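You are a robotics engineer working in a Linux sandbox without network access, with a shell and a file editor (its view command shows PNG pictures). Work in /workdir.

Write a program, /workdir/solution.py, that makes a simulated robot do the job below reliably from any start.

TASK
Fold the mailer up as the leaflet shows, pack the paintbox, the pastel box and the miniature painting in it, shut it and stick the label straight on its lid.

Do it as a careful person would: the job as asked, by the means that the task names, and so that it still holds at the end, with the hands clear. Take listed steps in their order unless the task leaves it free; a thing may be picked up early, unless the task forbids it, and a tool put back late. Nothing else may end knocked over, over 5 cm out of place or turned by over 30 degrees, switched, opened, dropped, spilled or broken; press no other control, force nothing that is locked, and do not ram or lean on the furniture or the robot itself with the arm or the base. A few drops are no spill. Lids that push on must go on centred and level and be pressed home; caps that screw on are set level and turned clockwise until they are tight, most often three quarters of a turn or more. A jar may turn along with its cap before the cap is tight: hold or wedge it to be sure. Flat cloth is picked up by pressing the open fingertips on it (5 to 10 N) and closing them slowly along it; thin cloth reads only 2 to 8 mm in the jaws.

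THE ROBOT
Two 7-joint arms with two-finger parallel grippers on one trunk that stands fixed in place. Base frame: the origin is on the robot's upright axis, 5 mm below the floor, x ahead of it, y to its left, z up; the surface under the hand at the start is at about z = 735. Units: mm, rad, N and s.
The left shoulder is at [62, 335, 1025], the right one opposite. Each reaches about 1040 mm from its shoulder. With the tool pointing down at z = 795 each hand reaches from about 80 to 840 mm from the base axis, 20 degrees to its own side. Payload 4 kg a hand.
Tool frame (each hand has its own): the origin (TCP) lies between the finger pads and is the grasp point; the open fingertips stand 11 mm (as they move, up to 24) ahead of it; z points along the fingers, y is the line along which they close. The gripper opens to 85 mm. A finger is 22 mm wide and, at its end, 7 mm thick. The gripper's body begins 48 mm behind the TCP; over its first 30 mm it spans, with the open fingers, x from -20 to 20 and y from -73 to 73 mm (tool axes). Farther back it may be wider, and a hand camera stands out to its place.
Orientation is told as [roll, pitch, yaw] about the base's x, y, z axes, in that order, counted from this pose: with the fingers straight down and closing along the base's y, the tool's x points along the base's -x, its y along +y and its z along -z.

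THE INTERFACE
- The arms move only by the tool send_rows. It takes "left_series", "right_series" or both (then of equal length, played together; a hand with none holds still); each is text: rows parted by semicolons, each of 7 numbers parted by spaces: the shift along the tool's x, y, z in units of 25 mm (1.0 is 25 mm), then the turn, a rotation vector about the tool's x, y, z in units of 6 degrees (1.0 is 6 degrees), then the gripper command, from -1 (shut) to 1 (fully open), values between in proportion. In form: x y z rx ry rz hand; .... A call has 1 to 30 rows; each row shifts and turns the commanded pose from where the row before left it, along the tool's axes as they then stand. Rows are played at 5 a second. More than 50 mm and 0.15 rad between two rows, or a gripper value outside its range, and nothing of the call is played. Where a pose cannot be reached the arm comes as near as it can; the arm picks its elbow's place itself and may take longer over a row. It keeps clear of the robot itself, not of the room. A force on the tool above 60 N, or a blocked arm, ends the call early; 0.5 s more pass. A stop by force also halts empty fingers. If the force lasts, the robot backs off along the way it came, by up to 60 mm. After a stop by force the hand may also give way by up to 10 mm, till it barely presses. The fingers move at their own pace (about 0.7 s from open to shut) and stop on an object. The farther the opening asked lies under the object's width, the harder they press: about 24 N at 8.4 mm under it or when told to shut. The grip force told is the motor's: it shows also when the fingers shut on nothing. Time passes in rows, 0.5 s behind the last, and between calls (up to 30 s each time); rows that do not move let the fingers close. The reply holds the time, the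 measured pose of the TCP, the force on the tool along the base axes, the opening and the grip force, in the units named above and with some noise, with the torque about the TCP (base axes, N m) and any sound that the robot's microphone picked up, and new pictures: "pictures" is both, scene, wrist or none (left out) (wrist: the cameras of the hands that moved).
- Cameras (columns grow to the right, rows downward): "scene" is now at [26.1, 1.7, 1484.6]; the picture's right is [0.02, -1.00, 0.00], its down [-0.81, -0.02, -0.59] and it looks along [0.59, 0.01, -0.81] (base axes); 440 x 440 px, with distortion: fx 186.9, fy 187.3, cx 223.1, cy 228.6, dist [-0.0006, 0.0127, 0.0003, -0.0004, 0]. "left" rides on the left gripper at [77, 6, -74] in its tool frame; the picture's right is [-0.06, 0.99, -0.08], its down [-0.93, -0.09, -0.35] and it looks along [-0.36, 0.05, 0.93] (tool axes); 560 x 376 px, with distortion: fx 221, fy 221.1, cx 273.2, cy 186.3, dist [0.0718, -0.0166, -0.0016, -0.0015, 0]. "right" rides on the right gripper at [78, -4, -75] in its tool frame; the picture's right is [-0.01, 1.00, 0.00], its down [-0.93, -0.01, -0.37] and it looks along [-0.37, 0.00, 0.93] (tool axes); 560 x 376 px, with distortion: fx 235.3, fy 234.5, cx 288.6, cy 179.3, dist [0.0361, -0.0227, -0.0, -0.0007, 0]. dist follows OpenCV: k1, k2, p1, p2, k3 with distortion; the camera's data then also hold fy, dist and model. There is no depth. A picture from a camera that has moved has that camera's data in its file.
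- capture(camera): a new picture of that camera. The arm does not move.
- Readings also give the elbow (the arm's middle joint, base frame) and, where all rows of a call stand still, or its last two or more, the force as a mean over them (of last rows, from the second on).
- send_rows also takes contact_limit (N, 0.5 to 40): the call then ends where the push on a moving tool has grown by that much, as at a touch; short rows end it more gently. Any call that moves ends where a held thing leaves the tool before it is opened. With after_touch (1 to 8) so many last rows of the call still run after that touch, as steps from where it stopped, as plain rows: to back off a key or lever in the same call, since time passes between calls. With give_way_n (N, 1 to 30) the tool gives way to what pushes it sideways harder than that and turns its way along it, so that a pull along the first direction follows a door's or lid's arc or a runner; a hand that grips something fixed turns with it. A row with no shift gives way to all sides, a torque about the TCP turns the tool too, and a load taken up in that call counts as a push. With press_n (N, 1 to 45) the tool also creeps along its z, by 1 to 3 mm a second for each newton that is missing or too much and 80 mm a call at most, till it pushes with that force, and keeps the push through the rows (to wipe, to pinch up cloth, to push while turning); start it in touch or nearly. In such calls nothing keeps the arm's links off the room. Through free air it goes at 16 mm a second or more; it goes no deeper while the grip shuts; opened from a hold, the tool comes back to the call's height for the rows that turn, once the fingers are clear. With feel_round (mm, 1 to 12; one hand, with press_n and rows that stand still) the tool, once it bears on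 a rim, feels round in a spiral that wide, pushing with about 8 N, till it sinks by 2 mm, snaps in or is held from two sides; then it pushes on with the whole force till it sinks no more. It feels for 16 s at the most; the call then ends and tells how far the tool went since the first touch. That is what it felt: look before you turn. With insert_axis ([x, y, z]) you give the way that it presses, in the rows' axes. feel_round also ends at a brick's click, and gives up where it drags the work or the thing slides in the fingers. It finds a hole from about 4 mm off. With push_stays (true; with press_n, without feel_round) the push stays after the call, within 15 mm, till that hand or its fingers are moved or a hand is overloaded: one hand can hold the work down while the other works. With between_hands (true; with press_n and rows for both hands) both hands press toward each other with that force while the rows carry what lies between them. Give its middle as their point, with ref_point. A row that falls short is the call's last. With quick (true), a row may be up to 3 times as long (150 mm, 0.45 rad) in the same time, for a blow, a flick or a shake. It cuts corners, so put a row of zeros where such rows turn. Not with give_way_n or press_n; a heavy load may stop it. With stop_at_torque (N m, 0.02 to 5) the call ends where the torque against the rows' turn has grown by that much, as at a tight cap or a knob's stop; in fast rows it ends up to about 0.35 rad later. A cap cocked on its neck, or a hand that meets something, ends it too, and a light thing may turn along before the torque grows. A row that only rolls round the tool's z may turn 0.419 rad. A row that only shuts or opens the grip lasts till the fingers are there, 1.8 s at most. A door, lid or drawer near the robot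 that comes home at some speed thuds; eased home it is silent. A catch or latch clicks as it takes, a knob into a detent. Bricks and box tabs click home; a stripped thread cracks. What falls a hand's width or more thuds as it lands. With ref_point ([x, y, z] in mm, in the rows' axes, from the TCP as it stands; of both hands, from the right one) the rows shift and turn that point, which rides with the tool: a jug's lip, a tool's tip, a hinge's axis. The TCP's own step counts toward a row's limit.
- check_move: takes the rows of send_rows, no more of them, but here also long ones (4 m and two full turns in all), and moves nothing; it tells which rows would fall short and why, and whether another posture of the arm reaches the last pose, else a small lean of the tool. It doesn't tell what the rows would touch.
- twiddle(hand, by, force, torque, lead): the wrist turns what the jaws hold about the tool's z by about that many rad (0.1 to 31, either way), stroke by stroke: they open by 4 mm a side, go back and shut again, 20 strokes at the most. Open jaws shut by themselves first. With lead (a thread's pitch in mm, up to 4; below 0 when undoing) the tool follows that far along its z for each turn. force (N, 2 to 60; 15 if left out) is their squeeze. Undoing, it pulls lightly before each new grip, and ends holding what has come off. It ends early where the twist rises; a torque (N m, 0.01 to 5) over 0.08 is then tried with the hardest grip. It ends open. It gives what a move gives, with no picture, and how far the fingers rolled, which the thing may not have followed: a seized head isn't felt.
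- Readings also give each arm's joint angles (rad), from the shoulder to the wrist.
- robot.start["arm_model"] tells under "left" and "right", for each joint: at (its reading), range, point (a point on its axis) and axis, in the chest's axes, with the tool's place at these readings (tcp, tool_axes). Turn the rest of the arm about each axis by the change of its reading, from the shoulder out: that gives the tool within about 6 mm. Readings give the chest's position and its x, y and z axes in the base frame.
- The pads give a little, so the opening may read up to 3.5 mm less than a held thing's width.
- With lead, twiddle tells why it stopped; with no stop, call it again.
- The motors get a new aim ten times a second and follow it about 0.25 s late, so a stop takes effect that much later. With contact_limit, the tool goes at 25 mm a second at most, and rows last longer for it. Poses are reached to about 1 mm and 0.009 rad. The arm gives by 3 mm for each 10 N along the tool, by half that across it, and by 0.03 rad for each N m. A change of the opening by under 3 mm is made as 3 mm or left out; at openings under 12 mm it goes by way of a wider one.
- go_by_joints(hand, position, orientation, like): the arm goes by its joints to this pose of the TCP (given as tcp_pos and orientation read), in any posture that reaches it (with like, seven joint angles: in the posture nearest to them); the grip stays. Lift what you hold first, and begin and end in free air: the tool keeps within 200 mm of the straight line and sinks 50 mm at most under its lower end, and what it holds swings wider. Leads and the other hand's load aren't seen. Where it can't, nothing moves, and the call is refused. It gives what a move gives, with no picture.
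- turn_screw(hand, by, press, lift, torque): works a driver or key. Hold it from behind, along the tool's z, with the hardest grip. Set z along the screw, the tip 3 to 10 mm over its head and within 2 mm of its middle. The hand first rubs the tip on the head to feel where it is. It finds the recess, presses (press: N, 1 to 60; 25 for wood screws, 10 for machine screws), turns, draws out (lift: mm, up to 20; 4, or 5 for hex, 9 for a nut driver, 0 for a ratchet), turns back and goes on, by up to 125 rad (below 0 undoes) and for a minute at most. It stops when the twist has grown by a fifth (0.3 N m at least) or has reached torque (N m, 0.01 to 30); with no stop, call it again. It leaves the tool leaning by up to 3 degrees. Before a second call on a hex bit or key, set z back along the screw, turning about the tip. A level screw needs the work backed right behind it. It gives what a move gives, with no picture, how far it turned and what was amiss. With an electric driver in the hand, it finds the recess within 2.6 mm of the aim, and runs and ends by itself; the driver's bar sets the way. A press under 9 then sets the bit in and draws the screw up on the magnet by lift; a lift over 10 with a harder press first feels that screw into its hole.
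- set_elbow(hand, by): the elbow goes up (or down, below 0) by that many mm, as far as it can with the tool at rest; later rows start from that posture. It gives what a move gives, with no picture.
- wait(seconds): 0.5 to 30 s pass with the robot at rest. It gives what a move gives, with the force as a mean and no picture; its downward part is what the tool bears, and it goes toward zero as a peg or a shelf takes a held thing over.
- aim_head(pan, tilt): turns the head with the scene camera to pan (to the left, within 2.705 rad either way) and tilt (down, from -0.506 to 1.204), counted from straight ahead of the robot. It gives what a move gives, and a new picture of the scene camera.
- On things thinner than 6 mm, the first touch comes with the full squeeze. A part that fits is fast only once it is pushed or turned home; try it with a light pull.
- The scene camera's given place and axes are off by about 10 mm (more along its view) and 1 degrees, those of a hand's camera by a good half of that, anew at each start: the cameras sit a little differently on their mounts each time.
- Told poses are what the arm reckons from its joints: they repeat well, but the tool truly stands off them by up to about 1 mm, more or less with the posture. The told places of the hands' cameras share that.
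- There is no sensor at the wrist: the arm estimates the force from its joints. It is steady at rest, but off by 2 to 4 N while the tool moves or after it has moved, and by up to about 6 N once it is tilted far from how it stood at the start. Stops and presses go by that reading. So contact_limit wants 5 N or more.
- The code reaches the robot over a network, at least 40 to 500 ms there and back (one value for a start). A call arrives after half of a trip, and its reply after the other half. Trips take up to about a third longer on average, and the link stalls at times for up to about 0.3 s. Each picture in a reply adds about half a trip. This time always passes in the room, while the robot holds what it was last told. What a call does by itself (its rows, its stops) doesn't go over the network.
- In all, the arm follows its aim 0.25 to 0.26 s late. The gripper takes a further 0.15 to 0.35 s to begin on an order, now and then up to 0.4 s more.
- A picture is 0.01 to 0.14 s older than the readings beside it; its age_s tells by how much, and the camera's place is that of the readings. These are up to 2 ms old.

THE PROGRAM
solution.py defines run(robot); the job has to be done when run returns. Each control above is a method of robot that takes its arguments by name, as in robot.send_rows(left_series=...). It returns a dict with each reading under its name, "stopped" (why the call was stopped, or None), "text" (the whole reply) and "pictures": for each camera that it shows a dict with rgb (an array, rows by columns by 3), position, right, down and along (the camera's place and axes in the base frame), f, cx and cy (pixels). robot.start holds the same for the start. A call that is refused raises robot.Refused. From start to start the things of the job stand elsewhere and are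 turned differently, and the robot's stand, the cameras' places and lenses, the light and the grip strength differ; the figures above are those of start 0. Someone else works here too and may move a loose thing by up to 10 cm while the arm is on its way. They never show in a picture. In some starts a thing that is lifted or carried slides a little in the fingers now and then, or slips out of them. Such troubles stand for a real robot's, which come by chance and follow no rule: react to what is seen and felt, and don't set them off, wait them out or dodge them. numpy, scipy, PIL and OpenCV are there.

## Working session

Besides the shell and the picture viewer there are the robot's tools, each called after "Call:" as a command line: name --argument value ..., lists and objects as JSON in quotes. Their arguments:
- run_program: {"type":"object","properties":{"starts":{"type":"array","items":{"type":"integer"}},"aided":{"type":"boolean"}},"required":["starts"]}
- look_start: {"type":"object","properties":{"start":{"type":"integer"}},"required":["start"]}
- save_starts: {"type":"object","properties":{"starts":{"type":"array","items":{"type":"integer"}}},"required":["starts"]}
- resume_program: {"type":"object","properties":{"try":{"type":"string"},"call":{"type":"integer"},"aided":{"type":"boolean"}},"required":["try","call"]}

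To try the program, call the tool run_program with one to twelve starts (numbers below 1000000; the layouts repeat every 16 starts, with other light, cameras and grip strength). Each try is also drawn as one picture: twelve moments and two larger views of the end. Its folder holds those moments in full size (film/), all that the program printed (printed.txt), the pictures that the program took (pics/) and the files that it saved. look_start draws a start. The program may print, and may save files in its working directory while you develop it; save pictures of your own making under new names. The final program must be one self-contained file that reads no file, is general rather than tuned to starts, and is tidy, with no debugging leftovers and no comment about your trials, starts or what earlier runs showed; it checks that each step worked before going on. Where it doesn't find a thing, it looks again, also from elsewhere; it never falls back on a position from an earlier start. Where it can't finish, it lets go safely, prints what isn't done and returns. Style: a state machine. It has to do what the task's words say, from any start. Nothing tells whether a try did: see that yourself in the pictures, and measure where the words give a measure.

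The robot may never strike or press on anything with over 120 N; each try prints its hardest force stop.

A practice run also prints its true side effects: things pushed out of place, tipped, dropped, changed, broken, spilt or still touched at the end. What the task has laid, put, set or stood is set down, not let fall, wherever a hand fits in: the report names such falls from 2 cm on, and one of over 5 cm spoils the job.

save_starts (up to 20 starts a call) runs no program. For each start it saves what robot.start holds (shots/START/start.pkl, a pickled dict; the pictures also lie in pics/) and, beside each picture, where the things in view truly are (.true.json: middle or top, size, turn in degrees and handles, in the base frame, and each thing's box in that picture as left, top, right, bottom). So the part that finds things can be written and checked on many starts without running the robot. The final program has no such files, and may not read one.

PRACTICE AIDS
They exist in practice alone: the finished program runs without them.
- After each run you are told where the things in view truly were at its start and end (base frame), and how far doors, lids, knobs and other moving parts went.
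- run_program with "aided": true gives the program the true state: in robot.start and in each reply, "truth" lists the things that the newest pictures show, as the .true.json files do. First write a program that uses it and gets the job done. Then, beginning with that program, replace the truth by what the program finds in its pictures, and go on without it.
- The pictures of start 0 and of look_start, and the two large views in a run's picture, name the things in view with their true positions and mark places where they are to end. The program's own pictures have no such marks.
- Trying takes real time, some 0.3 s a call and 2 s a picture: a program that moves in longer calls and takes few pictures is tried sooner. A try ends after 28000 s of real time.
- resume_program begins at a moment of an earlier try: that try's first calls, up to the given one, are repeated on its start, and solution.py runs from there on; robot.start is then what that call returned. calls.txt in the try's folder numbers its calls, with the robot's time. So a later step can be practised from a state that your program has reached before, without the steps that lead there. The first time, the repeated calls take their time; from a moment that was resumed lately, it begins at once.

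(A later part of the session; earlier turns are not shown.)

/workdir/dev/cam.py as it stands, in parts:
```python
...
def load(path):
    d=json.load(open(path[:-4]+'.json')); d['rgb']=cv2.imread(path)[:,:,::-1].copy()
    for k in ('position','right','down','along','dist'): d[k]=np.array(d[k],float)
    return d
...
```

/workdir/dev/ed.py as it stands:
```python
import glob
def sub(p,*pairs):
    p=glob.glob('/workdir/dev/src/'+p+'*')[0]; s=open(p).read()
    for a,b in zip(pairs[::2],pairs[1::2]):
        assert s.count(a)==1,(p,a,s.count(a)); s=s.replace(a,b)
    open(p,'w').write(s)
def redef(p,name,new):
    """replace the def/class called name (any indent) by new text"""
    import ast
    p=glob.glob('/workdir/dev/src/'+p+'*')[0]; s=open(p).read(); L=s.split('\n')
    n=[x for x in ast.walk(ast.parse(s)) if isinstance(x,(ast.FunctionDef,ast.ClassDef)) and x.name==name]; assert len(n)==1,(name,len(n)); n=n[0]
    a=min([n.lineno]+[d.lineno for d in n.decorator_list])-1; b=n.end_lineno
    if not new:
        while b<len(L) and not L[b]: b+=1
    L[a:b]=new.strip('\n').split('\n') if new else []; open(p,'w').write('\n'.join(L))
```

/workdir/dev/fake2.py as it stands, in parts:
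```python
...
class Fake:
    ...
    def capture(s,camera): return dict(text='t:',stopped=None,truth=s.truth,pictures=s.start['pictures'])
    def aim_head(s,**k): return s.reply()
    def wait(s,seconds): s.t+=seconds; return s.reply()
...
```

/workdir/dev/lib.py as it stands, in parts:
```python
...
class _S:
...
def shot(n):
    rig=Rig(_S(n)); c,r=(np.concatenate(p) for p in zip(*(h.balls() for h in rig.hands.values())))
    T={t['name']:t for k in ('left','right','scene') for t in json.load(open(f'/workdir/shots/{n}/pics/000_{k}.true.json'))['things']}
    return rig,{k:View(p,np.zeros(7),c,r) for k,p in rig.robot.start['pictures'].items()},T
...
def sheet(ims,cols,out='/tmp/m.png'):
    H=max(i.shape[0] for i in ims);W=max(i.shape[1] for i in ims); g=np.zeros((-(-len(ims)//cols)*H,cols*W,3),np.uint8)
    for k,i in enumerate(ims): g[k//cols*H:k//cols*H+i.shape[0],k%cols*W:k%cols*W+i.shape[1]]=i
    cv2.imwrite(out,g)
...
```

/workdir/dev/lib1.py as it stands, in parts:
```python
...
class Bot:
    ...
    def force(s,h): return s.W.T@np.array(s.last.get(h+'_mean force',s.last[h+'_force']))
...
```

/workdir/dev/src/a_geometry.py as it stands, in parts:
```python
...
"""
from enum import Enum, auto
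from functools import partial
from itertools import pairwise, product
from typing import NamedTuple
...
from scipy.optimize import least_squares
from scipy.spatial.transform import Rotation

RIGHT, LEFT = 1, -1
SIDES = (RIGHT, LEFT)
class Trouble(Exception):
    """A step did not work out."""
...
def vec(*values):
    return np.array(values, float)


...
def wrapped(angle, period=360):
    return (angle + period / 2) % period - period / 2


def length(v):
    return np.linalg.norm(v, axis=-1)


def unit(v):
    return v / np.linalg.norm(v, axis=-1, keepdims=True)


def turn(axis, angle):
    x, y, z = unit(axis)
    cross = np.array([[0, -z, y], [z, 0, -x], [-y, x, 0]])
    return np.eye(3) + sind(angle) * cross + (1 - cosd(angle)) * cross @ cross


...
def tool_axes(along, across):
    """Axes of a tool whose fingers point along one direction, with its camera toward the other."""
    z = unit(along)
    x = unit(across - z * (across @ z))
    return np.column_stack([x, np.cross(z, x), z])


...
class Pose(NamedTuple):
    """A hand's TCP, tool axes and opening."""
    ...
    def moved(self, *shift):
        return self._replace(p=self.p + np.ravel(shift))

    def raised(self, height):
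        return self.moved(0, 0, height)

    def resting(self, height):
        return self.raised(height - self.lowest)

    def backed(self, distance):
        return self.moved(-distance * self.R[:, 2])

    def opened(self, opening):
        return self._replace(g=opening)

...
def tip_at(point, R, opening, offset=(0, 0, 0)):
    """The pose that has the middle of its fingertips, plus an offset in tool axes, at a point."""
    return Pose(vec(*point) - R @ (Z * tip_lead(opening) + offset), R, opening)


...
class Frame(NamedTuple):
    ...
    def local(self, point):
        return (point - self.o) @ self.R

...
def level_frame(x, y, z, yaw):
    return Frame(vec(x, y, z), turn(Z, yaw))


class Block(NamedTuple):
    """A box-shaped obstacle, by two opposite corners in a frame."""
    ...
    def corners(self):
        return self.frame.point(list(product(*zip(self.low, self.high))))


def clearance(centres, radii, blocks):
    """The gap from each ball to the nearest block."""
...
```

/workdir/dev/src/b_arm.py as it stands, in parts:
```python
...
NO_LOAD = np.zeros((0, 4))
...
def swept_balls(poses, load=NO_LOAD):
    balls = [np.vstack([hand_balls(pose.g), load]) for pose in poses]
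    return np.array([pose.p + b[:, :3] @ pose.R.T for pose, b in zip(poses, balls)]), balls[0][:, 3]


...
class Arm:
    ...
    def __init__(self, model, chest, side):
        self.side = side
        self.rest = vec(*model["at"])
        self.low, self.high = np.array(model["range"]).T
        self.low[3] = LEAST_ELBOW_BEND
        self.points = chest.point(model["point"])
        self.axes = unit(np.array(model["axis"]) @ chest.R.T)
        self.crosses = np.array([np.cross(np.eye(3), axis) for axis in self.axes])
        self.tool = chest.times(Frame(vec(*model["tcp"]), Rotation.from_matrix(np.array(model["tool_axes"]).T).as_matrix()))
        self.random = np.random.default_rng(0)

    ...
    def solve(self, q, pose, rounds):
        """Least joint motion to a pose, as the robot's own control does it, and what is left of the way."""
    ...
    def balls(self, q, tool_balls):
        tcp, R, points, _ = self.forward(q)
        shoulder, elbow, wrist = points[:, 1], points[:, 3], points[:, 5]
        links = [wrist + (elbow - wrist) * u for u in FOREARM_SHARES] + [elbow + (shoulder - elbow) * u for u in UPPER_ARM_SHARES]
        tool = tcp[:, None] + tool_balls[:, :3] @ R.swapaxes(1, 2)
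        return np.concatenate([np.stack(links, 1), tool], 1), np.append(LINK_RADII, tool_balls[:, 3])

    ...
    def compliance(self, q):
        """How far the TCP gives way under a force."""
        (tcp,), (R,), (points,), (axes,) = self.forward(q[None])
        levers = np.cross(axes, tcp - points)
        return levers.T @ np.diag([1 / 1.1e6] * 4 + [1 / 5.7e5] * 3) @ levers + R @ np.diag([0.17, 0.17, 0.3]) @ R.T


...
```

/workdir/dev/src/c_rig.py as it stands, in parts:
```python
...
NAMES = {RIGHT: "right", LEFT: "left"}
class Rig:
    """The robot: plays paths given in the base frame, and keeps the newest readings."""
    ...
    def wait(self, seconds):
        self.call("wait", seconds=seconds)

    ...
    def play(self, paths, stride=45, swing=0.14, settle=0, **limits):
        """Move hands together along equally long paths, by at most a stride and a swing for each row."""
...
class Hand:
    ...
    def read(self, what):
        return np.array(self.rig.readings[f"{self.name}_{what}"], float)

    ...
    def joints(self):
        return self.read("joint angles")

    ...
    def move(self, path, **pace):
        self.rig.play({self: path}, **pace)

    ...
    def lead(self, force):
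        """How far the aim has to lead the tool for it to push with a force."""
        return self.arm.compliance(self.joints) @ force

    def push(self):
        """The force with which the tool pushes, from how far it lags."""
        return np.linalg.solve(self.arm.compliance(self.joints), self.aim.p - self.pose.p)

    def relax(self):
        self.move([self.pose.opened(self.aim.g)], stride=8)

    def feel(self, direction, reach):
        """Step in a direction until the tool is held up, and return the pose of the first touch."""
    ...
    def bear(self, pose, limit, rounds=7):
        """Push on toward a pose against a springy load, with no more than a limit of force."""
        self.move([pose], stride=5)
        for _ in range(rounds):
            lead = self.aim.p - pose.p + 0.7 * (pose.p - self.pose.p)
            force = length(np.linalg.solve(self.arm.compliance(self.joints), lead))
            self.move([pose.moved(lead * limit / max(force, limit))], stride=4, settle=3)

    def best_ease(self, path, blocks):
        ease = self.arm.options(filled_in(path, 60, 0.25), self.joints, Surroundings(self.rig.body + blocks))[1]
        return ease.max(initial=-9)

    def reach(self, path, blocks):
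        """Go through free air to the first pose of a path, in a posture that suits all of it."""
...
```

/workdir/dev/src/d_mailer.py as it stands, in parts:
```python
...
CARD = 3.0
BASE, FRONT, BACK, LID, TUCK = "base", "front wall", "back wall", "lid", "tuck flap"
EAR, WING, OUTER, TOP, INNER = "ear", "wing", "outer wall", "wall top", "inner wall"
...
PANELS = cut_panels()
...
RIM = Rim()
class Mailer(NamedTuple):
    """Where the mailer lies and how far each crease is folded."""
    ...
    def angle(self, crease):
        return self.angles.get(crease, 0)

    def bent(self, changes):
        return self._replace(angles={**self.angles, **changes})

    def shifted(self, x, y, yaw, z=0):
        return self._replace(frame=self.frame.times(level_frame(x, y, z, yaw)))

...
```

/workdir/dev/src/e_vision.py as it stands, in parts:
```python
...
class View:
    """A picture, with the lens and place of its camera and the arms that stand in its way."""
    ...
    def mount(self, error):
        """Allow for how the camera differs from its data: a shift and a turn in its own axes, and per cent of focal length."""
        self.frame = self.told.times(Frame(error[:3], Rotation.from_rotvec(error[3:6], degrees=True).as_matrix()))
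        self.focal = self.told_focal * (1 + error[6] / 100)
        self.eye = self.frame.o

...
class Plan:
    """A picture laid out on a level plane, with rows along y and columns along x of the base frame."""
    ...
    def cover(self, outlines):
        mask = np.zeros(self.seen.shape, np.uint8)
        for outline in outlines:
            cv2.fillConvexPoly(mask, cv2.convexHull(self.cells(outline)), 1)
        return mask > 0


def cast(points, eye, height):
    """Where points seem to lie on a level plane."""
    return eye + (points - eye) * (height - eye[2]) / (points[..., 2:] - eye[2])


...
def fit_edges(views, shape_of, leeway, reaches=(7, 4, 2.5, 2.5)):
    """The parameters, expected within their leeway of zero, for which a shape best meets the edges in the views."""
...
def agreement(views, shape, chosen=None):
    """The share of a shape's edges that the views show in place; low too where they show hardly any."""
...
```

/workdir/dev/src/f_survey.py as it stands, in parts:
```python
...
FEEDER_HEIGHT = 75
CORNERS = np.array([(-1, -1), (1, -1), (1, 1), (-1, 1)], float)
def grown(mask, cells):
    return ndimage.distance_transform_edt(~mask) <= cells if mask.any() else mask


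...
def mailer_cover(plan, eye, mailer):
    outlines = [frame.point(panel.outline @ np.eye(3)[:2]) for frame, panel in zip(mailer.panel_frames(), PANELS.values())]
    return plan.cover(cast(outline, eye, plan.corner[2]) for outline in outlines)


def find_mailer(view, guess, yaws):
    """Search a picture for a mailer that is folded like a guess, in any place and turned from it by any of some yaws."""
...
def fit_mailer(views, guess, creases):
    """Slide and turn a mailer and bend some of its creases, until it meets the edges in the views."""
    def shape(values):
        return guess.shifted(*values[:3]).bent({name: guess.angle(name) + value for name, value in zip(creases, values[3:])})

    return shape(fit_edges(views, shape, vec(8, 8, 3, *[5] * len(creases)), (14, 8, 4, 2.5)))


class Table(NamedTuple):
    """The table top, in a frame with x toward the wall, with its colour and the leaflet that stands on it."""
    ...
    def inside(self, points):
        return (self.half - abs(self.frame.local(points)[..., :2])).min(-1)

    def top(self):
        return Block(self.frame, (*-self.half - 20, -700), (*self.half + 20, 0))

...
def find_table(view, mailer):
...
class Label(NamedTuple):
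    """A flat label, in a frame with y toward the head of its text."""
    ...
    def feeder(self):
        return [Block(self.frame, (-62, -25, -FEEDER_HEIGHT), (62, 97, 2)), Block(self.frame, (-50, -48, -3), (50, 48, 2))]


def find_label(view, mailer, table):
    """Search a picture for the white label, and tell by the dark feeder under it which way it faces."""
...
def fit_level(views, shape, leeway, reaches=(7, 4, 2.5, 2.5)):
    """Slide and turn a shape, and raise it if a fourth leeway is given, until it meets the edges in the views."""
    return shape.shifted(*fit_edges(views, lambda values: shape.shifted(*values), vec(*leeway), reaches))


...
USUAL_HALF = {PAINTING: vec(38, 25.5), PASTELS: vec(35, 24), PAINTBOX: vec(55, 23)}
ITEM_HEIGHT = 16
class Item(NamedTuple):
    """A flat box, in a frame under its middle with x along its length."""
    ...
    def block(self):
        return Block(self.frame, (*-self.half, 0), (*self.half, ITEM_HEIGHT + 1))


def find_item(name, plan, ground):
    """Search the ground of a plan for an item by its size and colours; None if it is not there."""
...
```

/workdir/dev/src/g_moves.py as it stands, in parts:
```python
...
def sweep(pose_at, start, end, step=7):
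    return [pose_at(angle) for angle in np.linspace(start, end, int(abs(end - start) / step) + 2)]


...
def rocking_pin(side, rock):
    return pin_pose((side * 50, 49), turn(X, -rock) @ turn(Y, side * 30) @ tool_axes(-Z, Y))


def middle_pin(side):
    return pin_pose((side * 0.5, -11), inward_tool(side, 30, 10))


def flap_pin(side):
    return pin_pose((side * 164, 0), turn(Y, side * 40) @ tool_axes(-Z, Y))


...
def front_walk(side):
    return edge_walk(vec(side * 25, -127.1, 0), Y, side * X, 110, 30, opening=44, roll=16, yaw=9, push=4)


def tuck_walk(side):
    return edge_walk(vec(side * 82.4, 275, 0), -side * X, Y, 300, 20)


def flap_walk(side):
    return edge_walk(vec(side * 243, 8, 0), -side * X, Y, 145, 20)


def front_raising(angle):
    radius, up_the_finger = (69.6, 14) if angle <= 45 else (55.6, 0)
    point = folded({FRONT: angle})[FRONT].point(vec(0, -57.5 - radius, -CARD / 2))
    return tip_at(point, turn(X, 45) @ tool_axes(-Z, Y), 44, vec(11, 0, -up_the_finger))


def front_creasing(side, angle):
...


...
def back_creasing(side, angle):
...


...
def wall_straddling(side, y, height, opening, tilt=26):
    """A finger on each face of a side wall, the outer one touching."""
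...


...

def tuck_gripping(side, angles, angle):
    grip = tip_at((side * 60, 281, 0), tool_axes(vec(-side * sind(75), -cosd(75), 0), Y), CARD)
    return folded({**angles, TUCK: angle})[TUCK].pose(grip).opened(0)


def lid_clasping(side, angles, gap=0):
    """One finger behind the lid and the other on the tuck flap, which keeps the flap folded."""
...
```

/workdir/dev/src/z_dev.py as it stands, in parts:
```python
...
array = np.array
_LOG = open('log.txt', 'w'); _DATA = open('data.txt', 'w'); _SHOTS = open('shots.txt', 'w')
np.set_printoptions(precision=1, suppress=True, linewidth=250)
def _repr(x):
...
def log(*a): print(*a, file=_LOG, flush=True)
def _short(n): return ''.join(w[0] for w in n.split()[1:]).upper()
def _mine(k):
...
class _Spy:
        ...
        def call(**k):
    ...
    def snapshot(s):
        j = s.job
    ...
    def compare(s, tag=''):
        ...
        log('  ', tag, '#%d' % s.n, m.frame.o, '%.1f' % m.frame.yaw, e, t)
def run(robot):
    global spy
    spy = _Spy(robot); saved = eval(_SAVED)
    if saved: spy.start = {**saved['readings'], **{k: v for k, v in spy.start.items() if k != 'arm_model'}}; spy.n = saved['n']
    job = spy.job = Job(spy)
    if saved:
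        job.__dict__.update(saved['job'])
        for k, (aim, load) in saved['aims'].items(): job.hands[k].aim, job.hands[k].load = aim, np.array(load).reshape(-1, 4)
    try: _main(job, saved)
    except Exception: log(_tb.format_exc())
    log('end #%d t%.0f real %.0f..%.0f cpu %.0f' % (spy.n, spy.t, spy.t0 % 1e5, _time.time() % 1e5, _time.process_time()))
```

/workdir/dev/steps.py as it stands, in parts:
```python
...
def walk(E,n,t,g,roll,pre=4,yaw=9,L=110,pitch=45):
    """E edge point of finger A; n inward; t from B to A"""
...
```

```bash
cd /workdir && cat > dev/src/h_plan.py <<'E'
# ---------------------------------------------------------------- where on the table to work

UPRIGHT = {FRONT: 89, BACK: 89}
TURNING_POINT = vec(0, 44, 0)
BLANK_RIM = RIM.points[RIM.is_cut][::4]
NEEDS_SUPPORT = np.array([(side * x, y, 0) for side in SIDES for x, y in ((55, -100), (228, -25), (80, 280))], float)


def wall_work(side):
    """The hands and paths by which the hand on a side creases the front and back walls."""
    back = tuck_walk(side).path[::3] + sweep(partial(back_raising, side), 10, 130, 30) + [back_creasing(side, 149)]
    front = [front_walk(side).hover] + front_walk(side).path[::3] + [front_raising(28), front_raising(66)]
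    pins = [rocking_pin(-side, 6), rocking_pin(-side, -9)], [middle_pin(-side)], [flap_pin(-side)]
    return [(side, back), (side, front), (side, sweep(partial(front_creasing, side), 30, 149, 60))] + [(-side, pin) for pin in pins]


def box_work(closer):
    """The hands and paths by which the sides are folded, and the lid is shut by the hand on one side."""
    shutting = [lid_clasping(closer, {**UPRIGHT, LID: lid, TUCK: tuck}) for lid, tuck in ((0, 52), (0, 110), (20, 110), (63, 110))]
    work = [(closer, shutting)]
    for side in SIDES:
        rolling = flap_walk(side).path[2::3] + sweep(partial(flap_raising, side), 8, 90, 20)
        rolling += sweep(partial(flap_rolling, side), 0, 166, 45) + [wall_straddling(side, 20, 14, 10)]
        holding = wall_straddling(side, -22, 42, 10, 32)
        work += [(side, rolling), (side, [holding.backed(55), holding])]
        work += [(side, sweep(partial(ear_folding, side, wall, 85), -10, 156, 40)) for wall in (BACK, FRONT)]
        work += [(side, sweep(partial(wing_folding, side, UPRIGHT), 0, 162, 55))]
    return work + [(closer, sweep(partial(tuck_gripping, closer, UPRIGHT), 0, 90, 45))]


class Place(NamedTuple):
    """Where the mailer is to lie for a part of the work, the side whose hand leads it, and how well that suits."""
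    merit: float
    frame: Frame
    side: int


def choose_place(work_of, near, hands, table, obstacles):
    """The place for the mailer at which both arms can best do some work, with a liking for one near a point."""
    candidates = []
    for side in SIDES:
        work = work_of(side)
        centres, radii = swept_balls([pose for _, path in work for pose in path])
        is_low = centres[..., 2] - radii < FEEDER_HEIGHT + 40
        centres = np.vstack([centres[is_low], BLANK_RIM])
        radii = np.append(np.broadcast_to(radii, is_low.shape)[is_low], np.zeros(len(BLANK_RIM)))
        for x, y, yaw in product(range(450, 611, 20), range(-360, 361, 40), range(-130, -49, 10)):
            frame = level_frame(x, y, table.frame.o[2], yaw)
            room = min(1, table.inside(frame.point(NEEDS_SUPPORT)).min() / 30, clearance(frame.point(centres), radii, obstacles).min() / 35)
            cost = length(frame.o - near) / 2500 + abs(x - 520) / 1000 + abs(y) / 2500 + abs(yaw + 90) / 300
            candidates.append((room, cost, frame, side, work))
    best = Place(-0.3, None, 0)
    for room, cost, frame, side, work in sorted(candidates, key=lambda entry: entry[1] - entry[0])[:500]:
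        for k, (hand, path) in enumerate(work):
            if room - cost <= best.merit:
                work.insert(0, work.pop(max(k - 1, 0)))
                break
            room = min(room, hands[hand].best_ease(frame.path(path), []))
        best = max(best, Place(room - cost, frame, side), key=lambda place: place.merit)
    if best.frame is None:
        raise Trouble("the table has no room to fold the mailer within reach")
    return best


def sliding_way(start, goal, table, obstacles):
    """Close-set frames on which the blank slides to where it has room to turn, turns, and slides on to a goal."""
    ends, swing = [frame.point(TURNING_POINT) for frame in (start, goal)], wrapped(goal.yaw - start.yaw)

    def way_through(via, stride):
        stops = [np.append(point, start.yaw + angle) for point, angle in ((ends[0], 0), (via, 0), (via, swing), (ends[1], swing))]
        states = [state for a, b in pairwise(stops) for state in np.linspace(a, b, int(length((b - a) * (1, 1, 0, 4)) / stride) + 2)]
        return [level_frame(*state[:3] - turn(Z, state[3]) @ TURNING_POINT, state[3]) for state in states]

    def cost(via):
        gaps = clearance(np.array([frame.point(BLANK_RIM + Z * 20) for frame in way_through(via, 40)]), 0, obstacles).min(1)
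        lack = max(0, min(30, gaps[0], gaps[-1]) - gaps.min()) + max(0, 160 - table.inside(via))
        return length(via - ends).sum() + 20 * lack + 2 * np.maximum(0, 30 - gaps).sum()

    return way_through(min((ends[0] + (x, y, 0) for x, y in product(range(-150, 151, 25), repeat=2)), key=cost), 14)


def needed_floor(ways, places):
    """Points on the table over which the blank will slide or the hands will pass low."""
    points = [frame.point(BLANK_RIM) for way in ways for frame in way]
    for place, work_of in zip(places, (wall_work, box_work)):
        centres, radii = swept_balls([pose for _, path in work_of(place.side) for pose in path])
        points.append(place.frame.point(centres[centres[..., 2] - radii < ITEM_HEIGHT + 25] * (1, 1, 0)))
    return np.vstack(points)


def free_spot(item, floor, table, obstacles, shoulder):
    """The nearest place for an item that is off the needed floor, clear of other things and within easy reach."""
    spots = item.frame.o + np.array(list(product(range(-400, 401, 20), range(-500, 501, 20), [0])))
    size = length(item.half)
    lack = np.maximum.reduce([size + 45 - KDTree(floor).query(spots)[0], size + 15 - table.inside(spots),
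                              55 - clearance(spots, size, obstacles), abs(length((spots - shoulder)[:, :2]) - 460) - 190])
    spot = spots[(length(spots - item.frame.o) + 20 * np.maximum(lack, 0)).argmin()]
    return item._replace(frame=Frame(spot, item.frame.R))


E
cat > dev/src/j_job.py <<'E'
# ---------------------------------------------------------------- the job

class State(Enum):
    SURVEY = "finding the mailer, the table and the label"
    CALIBRATE = "measuring the cameras against the blank"
    PLAN = "choosing where to work"
    MAKE_ROOM = "moving the goods out of the blank's way"
    ALIGN_BLANK = "sliding the blank into reach"
    RAISE_FRONT = "raising the front wall"
    RAISE_BACK = "raising the back wall"
    CREASE_BACK = "creasing the back wall"
    CREASE_FRONT = "creasing the front wall"
    ALIGN_WALLS = "sliding the mailer between the hands"
    RIGHT_EARS = "folding the right ears in"
    RIGHT_SIDE = "rolling and locking the right side"
    LEFT_EARS = "folding the left ears in"
    LEFT_SIDE = "rolling and locking the left side"
    PACK_PAINTING = "packing the miniature painting"
    PACK_PASTELS = "packing the pastel box"
    PACK_PAINTBOX = "packing the paintbox"
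    FIRST_WING = "creasing the lid's first wing"
    SECOND_WING = "creasing the lid's second wing"
    CREASE_TUCK = "creasing the tuck flap"
    SHUT = "shutting the lid"
    PEEL = "peeling the label off"
    LAY = "laying the label on the lid"
    SMOOTH = "pressing the label down"
    FINISH = "taking the hands away"


ATTEMPTS = 4
USUAL_TABLE_HEIGHT = 730
BOX_HEIGHT = 72
LABEL_PLACE = vec(22, 2, BOX_HEIGHT)
WALL_CREASES = [FRONT, BACK, LID] + [(EAR, side, wall) for side in SIDES for wall in (FRONT, BACK)]
LID_CREASES = [BACK, LID, TUCK, (WING, RIGHT), (WING, LEFT)]


def require(condition, complaint):
    if not condition:
        raise Trouble(complaint)


class Job:
    """The state machine. Each state checks its own result, and is taken up again after a trouble."""

    def __init__(self, robot):
        self.rig = Rig(robot)
        self.hands = self.rig.hands
        self.mounts = {camera: np.zeros(7) for camera in ("scene", *NAMES.values())}
        self.mailer = self.table = self.label = self.wall_place = self.box_place = self.label_grip = None
        self.items, self.holds, self.carried = {}, {}, {}
        self.stack_height = CARD

    def run(self):
        states, failures = list(State), 0
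        while states and failures < ATTEMPTS:
            try:
                self.step(states[0])
                states, failures = states[1:], 0
            except Trouble as trouble:
                print(f"Trouble while {states[0].value}: {trouble}")
                failures += 1
                self.let_go(finally_=failures == ATTEMPTS)
        print("Not done: " + "; ".join(state.value for state in states) if states else "The mailer is packed, shut and labelled.")

    def step(self, state):
        {State.SURVEY: self.survey,
         State.CALIBRATE: self.calibrate,
         State.PLAN: self.plan,
         State.MAKE_ROOM: self.make_room,
         State.ALIGN_BLANK: lambda: self.slide_to(self.wall_place.frame),
         State.RAISE_FRONT: lambda: self.raise_front(self.wall_place.side),
         State.RAISE_BACK: lambda: self.raise_back(self.wall_place.side),
         State.CREASE_BACK: lambda: self.crease_back(self.wall_place.side),
         State.CREASE_FRONT: lambda: self.crease_front(self.wall_place.side),
         State.ALIGN_WALLS: lambda: self.slide_to(self.box_place.frame),
         }[state]()

    def let_go(self, finally_):
        for side in SIDES:
            try:
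                self.withdraw(side)
            except Trouble as trouble:
                print(f"Trouble while letting go: {trouble}")

    # ---- getting about

    def fixtures(self):
        return self.table.fixtures() + self.label.feeder()

    def blocks(self):
        return [self.table.top(), *self.fixtures(), *self.mailer.blocks(), *(item.block() for item in self.items.values())]

    def nearer_side(self, point):
        return min(SIDES, key=lambda side: length(point - self.hands[side].arm.shoulder))

    def approach(self, side, path):
        """Bring a hand to the start of a path in the mailer's frame."""
        self.withdraw(side)
        self.hands[side].reach(self.mailer.frame.path(path), self.blocks())

    def follow(self, side, path, **pace):
        self.holds.setdefault(side, "working")
        self.hands[side].move(self.mailer.frame.path(path), **pace)

    def withdraw(self, side):
        """Take a hand off whatever it works on, back along its fingers."""
        hand, hold = self.hands[side], self.holds.pop(side, None)
        if hold:
            hand.relax()
            if hold == "gripping":
                hand.grip(hand.pose.g + 18)
            hand.move([hand.aim.backed(70)], stride=20)

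    def stand_aside(self, side):
        self.withdraw(side)
        self.hands[side].stand_aside(self.blocks())

    def pin(self, side, pose, force):
        """Hold the mailer down with a fingertip."""
        hand, down = self.hands[side], self.mailer.frame.pose(pose)
        if self.holds.get(side) != "pinning" or length(hand.pose.p - down.p) > 12:
            self.approach(side, [pose.raised(60), pose])
            self.follow(side, [pose.raised(6)])
            self.follow(side, [pose], stride=4)
            hand.move([down.moved(hand.lead(-force * Z))], stride=4, settle=2)
            self.holds[side] = "pinning"
        require(hand.push()[2] < -0.6 * force, "the fingertip does not bear on the mailer")

    # ---- looking

    def view(self, camera):
        picture = self.rig.picture(camera)
        centres, radii = zip(*(hand.balls() for hand in self.hands.values()))
        return View(picture, self.mounts[camera], np.vstack(centres), np.concatenate(radii))

    def look(self, side, eye, target, heading=None):
        """Take a picture of a target with a hand's camera, from an eye point or as near to it as the arm gets."""
        hand = self.hands[side]
        to_shoulder = (hand.arm.shoulder - eye) * (1, 1, 0)
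        eye = eye + unit(to_shoulder) * max(0, length(to_shoulder) - 520) * 0.7
        if heading is None:
            heading = np.clip(wrapped(side * Frame(hand.aim.p, hand.aim.R).yaw - 30) + 30, -60, 160)
        R = tool_axes(target - eye, turn(Z, side * heading) @ X) @ turn(Y, 16)
        self.withdraw(side)
        hand.reach([Pose(eye - R @ vec(78, 0, -75), R, hand.aim.g)], self.blocks())
        self.rig.wait(0.5)
        return self.view(hand.name)

    def mailer_views(self, side):
        upright = level_frame(*self.mailer.frame.o, np.clip(wrapped(self.mailer.frame.yaw + 90), -45, 45) - 90)
        target = self.mailer.frame.point((0, 45, 40))
        return [self.look(side, upright.point(eye), target) for eye in ((side * 230, -10, 300), (side * 150, -110, 360))]

    def inspect(self, side, creases=(), doubts=()):
        """Look at the mailer with a hand, and find where it lies and how some creases stand; doubts are other folds to try."""
        for _ in range(3):
            views = self.mailer_views(side)
            fits = [fit_mailer(views, self.mailer.bent(doubt), creases) for doubt in ({}, *doubts)]
            best = max(fits, key=lambda fit: agreement(views, fit))
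            if agreement(views, best) > 0.55:
                self.mailer = best
                return
            for away in SIDES:
                self.stand_aside(away)
            self.mailer = find_mailer(self.view("scene"), self.mailer, range(-45, 46, 3))
        raise Trouble("the mailer does not look as it should")

    def search_item(self, name, view, middle, half_size, grain):
        plan = Plan(view, middle + Z * ITEM_HEIGHT, half_size, grain)
        hidden = mailer_cover(plan, view.eye, self.mailer)
        hidden |= plan.cover(cast(block.corners(), view.eye, plan.corner[2]) for block in self.table.leaflet[1:]
                             if block.corners()[:, 2].max() < view.eye[2])
        return find_item(name, plan, plan.seen & (self.table.inside(plan.points) > 0) & ~grown(hidden, 1))

    def spot_items(self, names):
        """Find goods roughly with the head camera, or failing that with a hand's camera over the table."""
        for side in SIDES:
            self.stand_aside(side)
        scene = self.view("scene")
        for name in names:
            item = self.search_item(name, scene, self.table.frame.o, (460, 720), 4)
            for x, y in product((-180, 20), (400, 130, -130, -400)):
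                spot = self.table.frame.point((x, y, 0))
                item = item or self.search_item(name, self.look_down(spot, 330), spot, (250, 250), 3)
            require(item, f"the {name} is nowhere to be seen")
            self.items[name] = item

    def look_down(self, spot, height):
        side = self.nearer_side(spot)
        self.stand_aside(-side)
        return self.look(side, spot + Z * height, spot)

    def measure_item(self, name):
        for _ in range(3):
            view = self.look_down(self.items[name].frame.o, 240)
            item = self.search_item(name, view, self.items[name].frame.o, (180, 180), 2.5)
            if item:
                item = item.shifted(*fit_edges([view], lambda values: item.shifted(*values), vec(8, 8, 5, 4, 3), (14, 7, 4)))
                is_in_the_middle = length(item.frame.o - self.items[name].frame.o) < 60
                self.items[name] = item
                if is_in_the_middle:
                    return item
            else:
                self.spot_items([name])
        raise Trouble(f"the {name} could not be made out")

    # ---- getting ready

    def survey(self):
        room = [Block(level_frame(0, 0, 0, 0), (near, -1000, 0), (1500, 1000, top)) for near, top in ((150, 830), (680, 1020))]
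        for hand in self.hands.values():
            hand.stand_aside(room)
        self.rig.call("aim_head", pan=0, tilt=0.92)
        self.rig.wait(0.5)
        scene = self.view("scene")
        blank = find_mailer(scene, Mailer(level_frame(540, 0, USUAL_TABLE_HEIGHT, 0), {}), range(0, 360, 3))
        self.mailer = fit_level([scene], blank, (15, 15, 4), (3, 2.5))
        require(agreement([scene], self.mailer) > 0.4, "no flat blank is to be seen")
        self.table = find_table(scene, self.mailer)
        self.label = find_label(scene, self.mailer, self.table)

    def calibrate(self):
        """Feel the table's height, and find from pictures of the blank how each camera really sits."""
        scene, views = self.view("scene"), {}
        target = self.mailer.frame.point((0, 70, 0))
        near = self.nearer_side(self.mailer.frame.o)
        for side in (-near, near):
            self.stand_aside(-side)
            views[NAMES[side]] = [self.look(side, target + vec(0, -side * aside, 330), target, heading)
                                  for aside, heading in ((70, -30), (-70, 60), (70, 150))]
        hand, above = self.hands[near], tip_at(self.mailer.frame.o + Z * 35, tool_axes(-Z, near * Y), 0)
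        hand.reach([above.raised(60), above.raised(-60)], self.blocks())
        self.holds[near] = "working"
        hand.move([above], settle=1)
        blank = self.mailer.shifted(0, 0, 0, hand.feel(-Z, 60).lowest - CARD - self.mailer.frame.o[2])
        self.withdraw(near)

        def shape(values):
            for (camera, pictures), error in zip(views.items(), values[3:].reshape(2, 7)):
                self.mounts[camera] = error
                for view in pictures:
                    view.mount(error)
            return blank.shifted(*values[:3])

        def scene_shape(error):
            scene.mount(error)
            return self.mailer

        pictures = sum(views.values(), [])
        self.mailer = shape(fit_edges(pictures, shape, vec(30, 30, 5, *[5, 5, 10, 0.7, 0.7, 0.7, 1] * 2), (22, 12, 7, 4, 2.5, 2.5)))
        require(agreement(pictures, self.mailer) > 0.7, "the hand cameras do not agree on the blank")
        self.mounts["scene"] = fit_edges([scene], scene_shape, vec(3, 3, 6, 0.3, 0.3, 0.3, 0.4), (8, 5, 3, 2))
        scene.mount(self.mounts["scene"])
        self.table = find_table(scene, self.mailer)
        self.label = fit_level([scene], find_label(scene, self.mailer, self.table), (8, 8, 4), (3, 2))

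    def plan(self):
        self.spot_items(USUAL_HALF)
        self.box_place = choose_place(box_work, self.mailer.frame.o, self.hands, self.table, self.fixtures())
        self.wall_place = choose_place(wall_work, self.box_place.frame.o, self.hands, self.table, self.fixtures())

    def floor_in_use(self):
        frames = self.mailer.frame, self.wall_place.frame, self.box_place.frame
        ways = [sliding_way(start, goal, self.table, self.fixtures()) for start, goal in pairwise(frames)]
        return needed_floor(ways, (self.wall_place, self.box_place))

    def make_room(self):
        floor = self.floor_in_use()
        for side in list(self.carried):
            self.put_aside(side, floor)
        for name in USUAL_HALF:
            if clearance(floor, 0, [self.items[name].block()]).min() < 35:
                self.put_aside(self.pick(name, tool_axes(-Z, X)), floor)

    def slide_to(self, goal):
        """Slide the mailer with two fingertips, a stroke at a time."""
        creases = WALL_CREASES * (self.mailer.angle(BACK) > 30)
        for _ in range(9):
            self.inspect(self.nearer_side(self.mailer.frame.o), creases)
            start = self.mailer.frame
            if length(goal.o - start.o) < 9 and abs(wrapped(goal.yaw - start.yaw)) < 2.5:
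                return
            way = sliding_way(start, goal, self.table, self.fixtures())
            swing = wrapped(goal.yaw - start.yaw)
            swing /= np.ceil(abs(swing) / 62 + 1e-6)
            way = list(takewhile(lambda frame: abs(wrapped(frame.yaw - start.yaw)) < abs(swing) + 1, way))
            middle = start.point(TURNING_POINT)
            across = unit(np.cross(middle, Z)) @ turn(Z, start.yaw + swing / 2)
            self.drag(way, {side: side * 160 * X if creases else TURNING_POINT + side * 100 * across for side in SIDES})
        raise Trouble("the mailer does not slide to where it is needed")

    def drag(self, way, spots):
        paths = {}
        for side, hand in self.hands.items():
            points = [frame.point(spots[side]) for frame in way]
            outward = [unit(unit((hand.arm.shoulder - point) * (1, 1, 0)) + unit(frame.R @ (spots[side] - spots[-side])))
                       for frame, point in zip(way, points)]
            paths[hand] = [tip_at(point, tool_axes(-Z - 0.42 * out, -out), 0).resting(point[2] + CARD)
                           for point, out in zip(points, outward)]
        for hand in sorted(paths, key=lambda hand: length(hand.pose.p - way[0].o)):
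            self.withdraw(hand.side)
            hand.reach([paths[hand][0].raised(70)] + paths[hand][::3], self.blocks())
        self.holds = dict.fromkeys(SIDES, "working")
        self.rig.play({hand: [path[0].raised(5)] for hand, path in paths.items()})
        pressed = {hand: hand.pressing(path, -14 * Z) for hand, path in paths.items()}
        self.rig.play({hand: path[:1] for hand, path in pressed.items()}, stride=4, settle=1)
        self.rig.play(pressed, stride=15, settle=2)
        self.rig.play({hand: [hand.pose.opened(0), hand.pose.opened(0).raised(8)] for hand in paths}, stride=6)
        for side in SIDES:
            self.withdraw(side)

    # ---- handling the goods

    def pick(self, name, R):
        """Take up an item with the tool's axes as given in its frame, or half a turn from that; returns the side."""
        item = self.measure_item(name)
        side, width = self.nearer_side(item.frame.o), 2 * item.half[1]
        hand = self.hands[side]
        grips = [item.frame.pose(tip_at((0, 0, 6), turn(Z, yaw) @ R, width)).opened(min(width + 24, 85)) for yaw in (0, 180)]
        grip = max(grips, key=lambda grip: hand.best_ease([grip], []) + 0.2 * grip.R[:, 0] @ hand.aim.R[:, 0])
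        hand.reach([grip.raised(90), grip], self.blocks())
        self.holds[side] = "gripping"
        hand.move([grip.raised(22)])
        hand.move([grip], stride=5, contact_limit=10)
        require(36 < hand.grip(0) < 62, f"the fingers did not get hold of the {name}")
        hand.move([hand.aim.raised(90)], stride=20)
        require(hand.pose.g > 36, f"the {name} slipped out of the fingers")
        del self.holds[side], self.items[name]
        hand.load = np.array([(*(item.frame.point((x, 0, 18)) - grip.p) @ grip.R, 30) for x in (18 - item.half[0], 0, item.half[0] - 18)])
        self.carried[side] = name, item, grip.opened(0)
        return side

    def set_down(self, side, pose, spread):
        """Lower what a hand carries until it rests, at about a pose, and let go of it; returns how much higher it rests."""
        hand, name = self.hands[side], self.carried[side][0]
        hand.move([pose.raised(7)], stride=20, settle=1)
        is_held = hand.pose.g > 36
        rest = hand.feel(-Z, 18) if is_held else pose
        del self.carried[side]
        hand.load, self.holds[side] = NO_LOAD, "working"
        require(is_held, f"the {name} slipped out of the fingers")
        hand.move([rest])
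        hand.grip(hand.pose.g + spread)
        return rest.p[2] - pose.p[2]

    def put_aside(self, side, floor):
        hand, (name, item, grip) = self.hands[side], self.carried[side]
        others = self.fixtures() + [other.block() for other in self.items.values()]
        parked = free_spot(item, floor, self.table, others, hand.arm.shoulder)
        pose = grip.moved(parked.frame.o - item.frame.o)
        hand.reach([pose.raised(90), pose], self.blocks())
        self.items[name] = parked
        self.set_down(side, pose, 22)
        self.withdraw(side)

    # ---- folding

    def lift_edge(self, side, walk, onward):
        """Feel for the card's face and edge, and work the fingertips under it; the posture also suits the onward path."""
        hand, frame = self.hands[side], self.mailer.frame
        self.approach(side, [walk.hover, *walk.path, *onward])
        self.follow(side, [walk.on_card.raised(6)], settle=1)
        error = Z * (frame.local(hand.feel(-Z, 14).p) - walk.on_card.p)
        before_edge = walk.at_edge.moved(error - 7 * walk.inward)
        self.follow(side, [walk.on_card.raised(12), before_edge.raised(12), before_edge.raised(0.8)], stride=20, settle=1)
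        touch = hand.feel(frame.R @ walk.inward, 16)
        error = error + walk.inward * ((frame.local(touch.p) - walk.at_edge.p) @ walk.inward)
        self.follow(side, [pose.moved(error) for pose in walk.path], stride=4, swing=0.06)

    def raise_front(self, side):
        hand = self.hands[-side]
        self.pin(-side, rocking_pin(-side, 6), 34)
        self.inspect(side, [FRONT], [{FRONT: 25}])
        if self.mailer.angle(FRONT) < 18:
            raising = sweep(front_raising, 28, 66, 10)
            self.lift_edge(side, front_walk(side), raising)
            self.follow(-side, [rocking_pin(-side, rock).moved(self.mailer.frame.local(hand.aim.p) - rocking_pin(-side, 6).p)
                                for rock in (0, -9)], swing=0.07)
            self.follow(side, raising, stride=6, settle=1)
            clear = front_raising(30).moved(0, -25, -5)
            self.follow(side, [front_raising(45), front_raising(30), clear, clear.raised(45)], stride=12)
            self.holds.pop(side)
            self.mailer = self.mailer.bent({FRONT: 30})
            self.inspect(side, [FRONT], [{FRONT: 0}])
        require(self.mailer.angle(FRONT) > 18, "the front wall still lies flat")

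    def raise_back(self, side):
        self.pin(-side, middle_pin(-side), 36)
        self.inspect(side, [FRONT, BACK])
        raising = sweep(partial(back_raising, side), 10, 100, 4)
        self.lift_edge(side, tuck_walk(side), raising)
        self.follow(side, raising, stride=20, settle=1)
        self.follow(side, sweep(partial(back_raising, side), 94, 40, 9), stride=40)
        self.mailer = self.mailer.bent({BACK: 50})
        self.inspect(side, [FRONT, BACK, LID], [{BACK: angle} for angle in (0, 42, 58)])
        require(self.mailer.angle(BACK) > 25, "the back wall still lies flat")

    def crease_back(self, side):
        """Fold the back wall so far over that it springs back to upright."""
        self.pin(-side, flap_pin(-side), 45)
        self.inspect(side, [FRONT, BACK, LID])
        raising = sweep(partial(back_raising, side), self.mailer.angle(BACK) - 10, 130, 8)
        pressing = [back_creasing(side, angle) for angle in (130, 138, 149)]
        self.approach(side, [raising[0].backed(70), *raising, *pressing])
        self.follow(side, raising, stride=30, settle=1)
        self.follow(side, pressing[:2], stride=15)
        self.hands[side].bear(self.mailer.frame.pose(pressing[-1]), 30)
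        self.follow(side, [back_creasing(side, 135), back_creasing(side, 128), *sweep(partial(back_raising, side), 128, 70, 10)], stride=30)
        self.mailer = self.mailer.bent({BACK: 86})
        self.inspect(side, WALL_CREASES, [{BACK: angle} for angle in (70, 78, 94)])
        require(self.mailer.angle(BACK) > 80, "the back wall springs back too far")

    def crease_front(self, side):
        self.pin(-side, flap_pin(-side), 45)
        folding = sweep(partial(front_creasing, side), max(30, self.mailer.angle(FRONT) - 12), 136)
        self.approach(side, [folding[0].moved(0, -15, 60), *folding])
        self.follow(side, [folding[0].moved(0, -15, 0)])
        self.follow(side, folding, stride=12, settle=1)
        self.hands[side].bear(self.mailer.frame.pose(front_creasing(side, 149)), 30)
        self.follow(side, sweep(partial(front_creasing, side), 140, 70, 12), stride=20)
        self.mailer = self.mailer.bent({FRONT: 86})
        self.inspect(side, WALL_CREASES, [{FRONT: 65}])
        require(self.mailer.angle(FRONT) > 80, "the front wall springs back too far")


def run(robot):
    Job(robot).run()
E
python3 - <<'E'
exec(open('dev/ed.py').read())
sub('a_','from enum import Enum, auto','from enum import Enum','import pairwise, product','import pairwise, product, takewhile','from scipy.spatial.transform','from scipy.spatial import KDTree\nfrom scipy.spatial.transform')
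sub('b_','''        self.axes = unit(''','''        self.shoulder = self.points[1]
        self.axes = unit(''')
sub('c_','''    def push(self):''','''    def pressing(self, path, force):
        """The aims with which the tool follows a close-set path while it pushes with a force."""
        q, aims = self.joints[None], []
        for pose in path:
            q = self.arm.solve(q, pose, 3)[0]
            aims.append(pose.moved(self.arm.compliance(q[0]) @ force))
        return aims

    def push(self):''')
s=open('dev/src/z_dev.py').read()
s=s.replace("    try: _main(job, saved)","    try: _main(job, saved)").replace("def run(robot):","""def print(*a, **k):
    import builtins
    if 'file' in k: builtins.print(*a, **k)
    else: log('!!', ' '.join(map(str, a))[:200])
class _Stop(Exception): pass
_UNTIL = None; _TRUE = False; _FROM = None
def _main(job, saved):
    step, inspect = job.step, job.inspect; skip = [_FROM or saved and saved['state']]
    def step2(state):
        if skip[0] and state.name != skip[0]: return
        skip[0] = None
        print(_repr(dict(n=spy.n, state=state.name, **spy.snapshot())), file=_DATA, flush=True)
        log('==', state.name, '#%d t%.0f cpu%.0f' % (spy.n, spy.t, _time.process_time()))
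        if state.name == _UNTIL: raise _Stop
        step(state)
        if state.name == 'PLAN': log('  ', *['%.2f %s %.0f s%d' % (p.merit, p.frame.o, p.frame.yaw, p.side) for p in (job.wall_place, job.box_place)])
    def inspect2(*a, **k):
        inspect(*a, **k); spy.compare('I a%.2f' % agreement(spy.views, job.mailer)); T = spy.truth
        if _TRUE and 'mailer' in T:
            true = {_short(n): v['now'] for n, v in T.items() if 'now' in v}
            job.mailer = Mailer(level_frame(*T['mailer']['centre'][:2], job.mailer.frame.o[2], T['mailer']['yaw']), {**job.mailer.angles, **{k: true[_mine(k)] for k in PANELS if _mine(k) in true}})
    mv = job.mailer_views
    def mv2(*a, **k): spy.views = mv(*a, **k); return spy.views
    Job.step, Job.inspect, Job.mailer_views = staticmethod(step2), staticmethod(inspect2), staticmethod(mv2)
    try: job.run()
    except _Stop: pass
def run(robot):""")
s=s.replace("np.set_printoptions(precision=1, suppress=True, linewidth=250)","np.set_printoptions(precision=1, suppress=True, linewidth=250); inf = np.inf")
open('dev/src/z_dev.py','w').write(s)
E
cat > /tmp/t5.py <<'E'
import os; os.environ['OMP_NUM_THREADS']=os.environ['OPENBLAS_NUM_THREADS']='1'
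exec(open('/workdir/dev/lib.py').read())
L=pickle.load(open('dev/layouts.pkl','rb'))
def one(n):
    m,t,T=L[n]; j=Job(_S(n)); _,V,_=shot(n)
    j.mailer=Mailer(Frame(*m),{}); j.table=Table(Frame(*t[0]),t[1],[Block(Frame(*a),b,c) for a,b,c in t[2]]); z=m[0][2]
    if 'label' in T: j.label=Label(level_frame(*T['label']['centre'],T['label']['yaw']))
    else: f=T['label feeder']; j.label=Label(level_frame(*f['centre'][:2],z+75,f['yaw'])).shifted(0,-36,0)
    j.items={k:Item(level_frame(*T[k]['centre'][:2],z,T[k]['yaw']),np.array(T[k]['size'][:2])/2) for k in USUAL_HALF}
    j.spot_items=lambda n:0; t0=time.time(); j.plan(); t1=time.time(); floor=j.floor_in_use(); t2=time.time()
    im=np.full((250,400,3),255,np.uint8); P=lambda p:np.int32(np.c_[220-np.atleast_2d(p)[:,1]/4,275-np.atleast_2d(p)[:,0]/4])
    for u in P(floor): cv2.circle(im,tuple(u.tolist()),0,(200,200,200))
    cv2.polylines(im,[P(j.table.frame.point(CORNERS*j.table.half@np.eye(3)[:2]))],True,(0,100,200))
    def draw(bs,c):
        for b in bs: cv2.polylines(im,[cv2.convexHull(P(b.corners()))],True,c)
    draw(j.table.leaflet[:1]+j.label.feeder(),(255,0,0)); draw(Mailer(j.wall_place.frame,{}).blocks(),(0,0,0)); draw(Mailer(j.box_place.frame,UPRIGHT).blocks(),(0,0,255))
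    for k in USUAL_HALF:
        it=j.items[k]; draw([it.block()],(0,150,0))
        if clearance(floor,0,[it.block()]).min()<35:
            del j.items[k]; j.items[k]=free_spot(it,floor,j.table,j.fixtures()+[o.block() for o in j.items.values()],j.hands[j.nearer_side(it.frame.o)].arm.shoulder); draw([j.items[k].block()],(200,0,200))
    return im,'%d %s %.0fs %.0fs'%(n,['%.2f %s %.0f s%d'%(p.merit,p.frame.o[:2],p.frame.yaw,p.side) for p in (j.wall_place,j.box_place)],t1-t0,t2-t1)
import multiprocessing as mp
with mp.Pool(2) as p: R=p.map(one,range(16))
sheet([r[0] for r in R],4); print(*[r[1] for r in R],sep='\n')
E
python3 /tmp/t5.py
```

```text
0 ['0.77 [450. 120.] -60 s-1', '0.07 [490. 120.] -110 s1'] 8s 1s
1 ['0.74 [ 490. -160.] -120 s1', '-0.12 [530.   0.] -90 s1'] 11s 1s
2 ['0.20 [470. 160.] -50 s-1', '-0.11 [470. 320.] -100 s-1'] 7s 1s
3 ['0.80 [510. 120.] -60 s-1', '0.30 [570. 200.] -90 s-1'] 9s 1s
4 ['0.60 [450. 120.] -50 s-1', '0.06 [510. 160.] -100 s-1'] 7s 1s
5 ['0.87 [450.   0.] -100 s1', '0.47 [510. -40.] -80 s-1'] 9s 1s
6 ['0.53 [450.   0.] -90 s1', '0.23 [ 550. -120.] -90 s1'] 7s 1s
7 ['0.79 [450. -40.] -120 s1', '-0.06 [510.   0.] -90 s1'] 8s 1s
8 ['0.84 [490.  40.] -110 s1', '0.33 [510.  80.] -100 s-1'] 9s 1s
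9 ['0.87 [490. -80.] -110 s1', '0.14 [490. -80.] -70 s1'] 10s 1s
10 ['0.80 [530.  80.] -120 s1', '0.49 [530.   0.] -100 s1'] 8s 1s
11 ['0.77 [ 490. -160.] -120 s1', '0.27 [ 550. -240.] -90 s1'] 10s 1s
12 ['0.89 [490.   0.] -110 s1', '0.19 [490.  40.] -110 s-1'] 9s 1s
13 ['0.56 [450.  80.] -100 s1', '0.16 [470.   0.] -90 s-1'] 10s 1s
14 ['0.85 [470.  80.] -110 s1', '0.01 [470.  80.] -110 s-1'] 7s 0s
15 ['0.88 [450.   0.] -100 s1', '0.05 [470.  40.] -110 s-1'] 6s 0s
```

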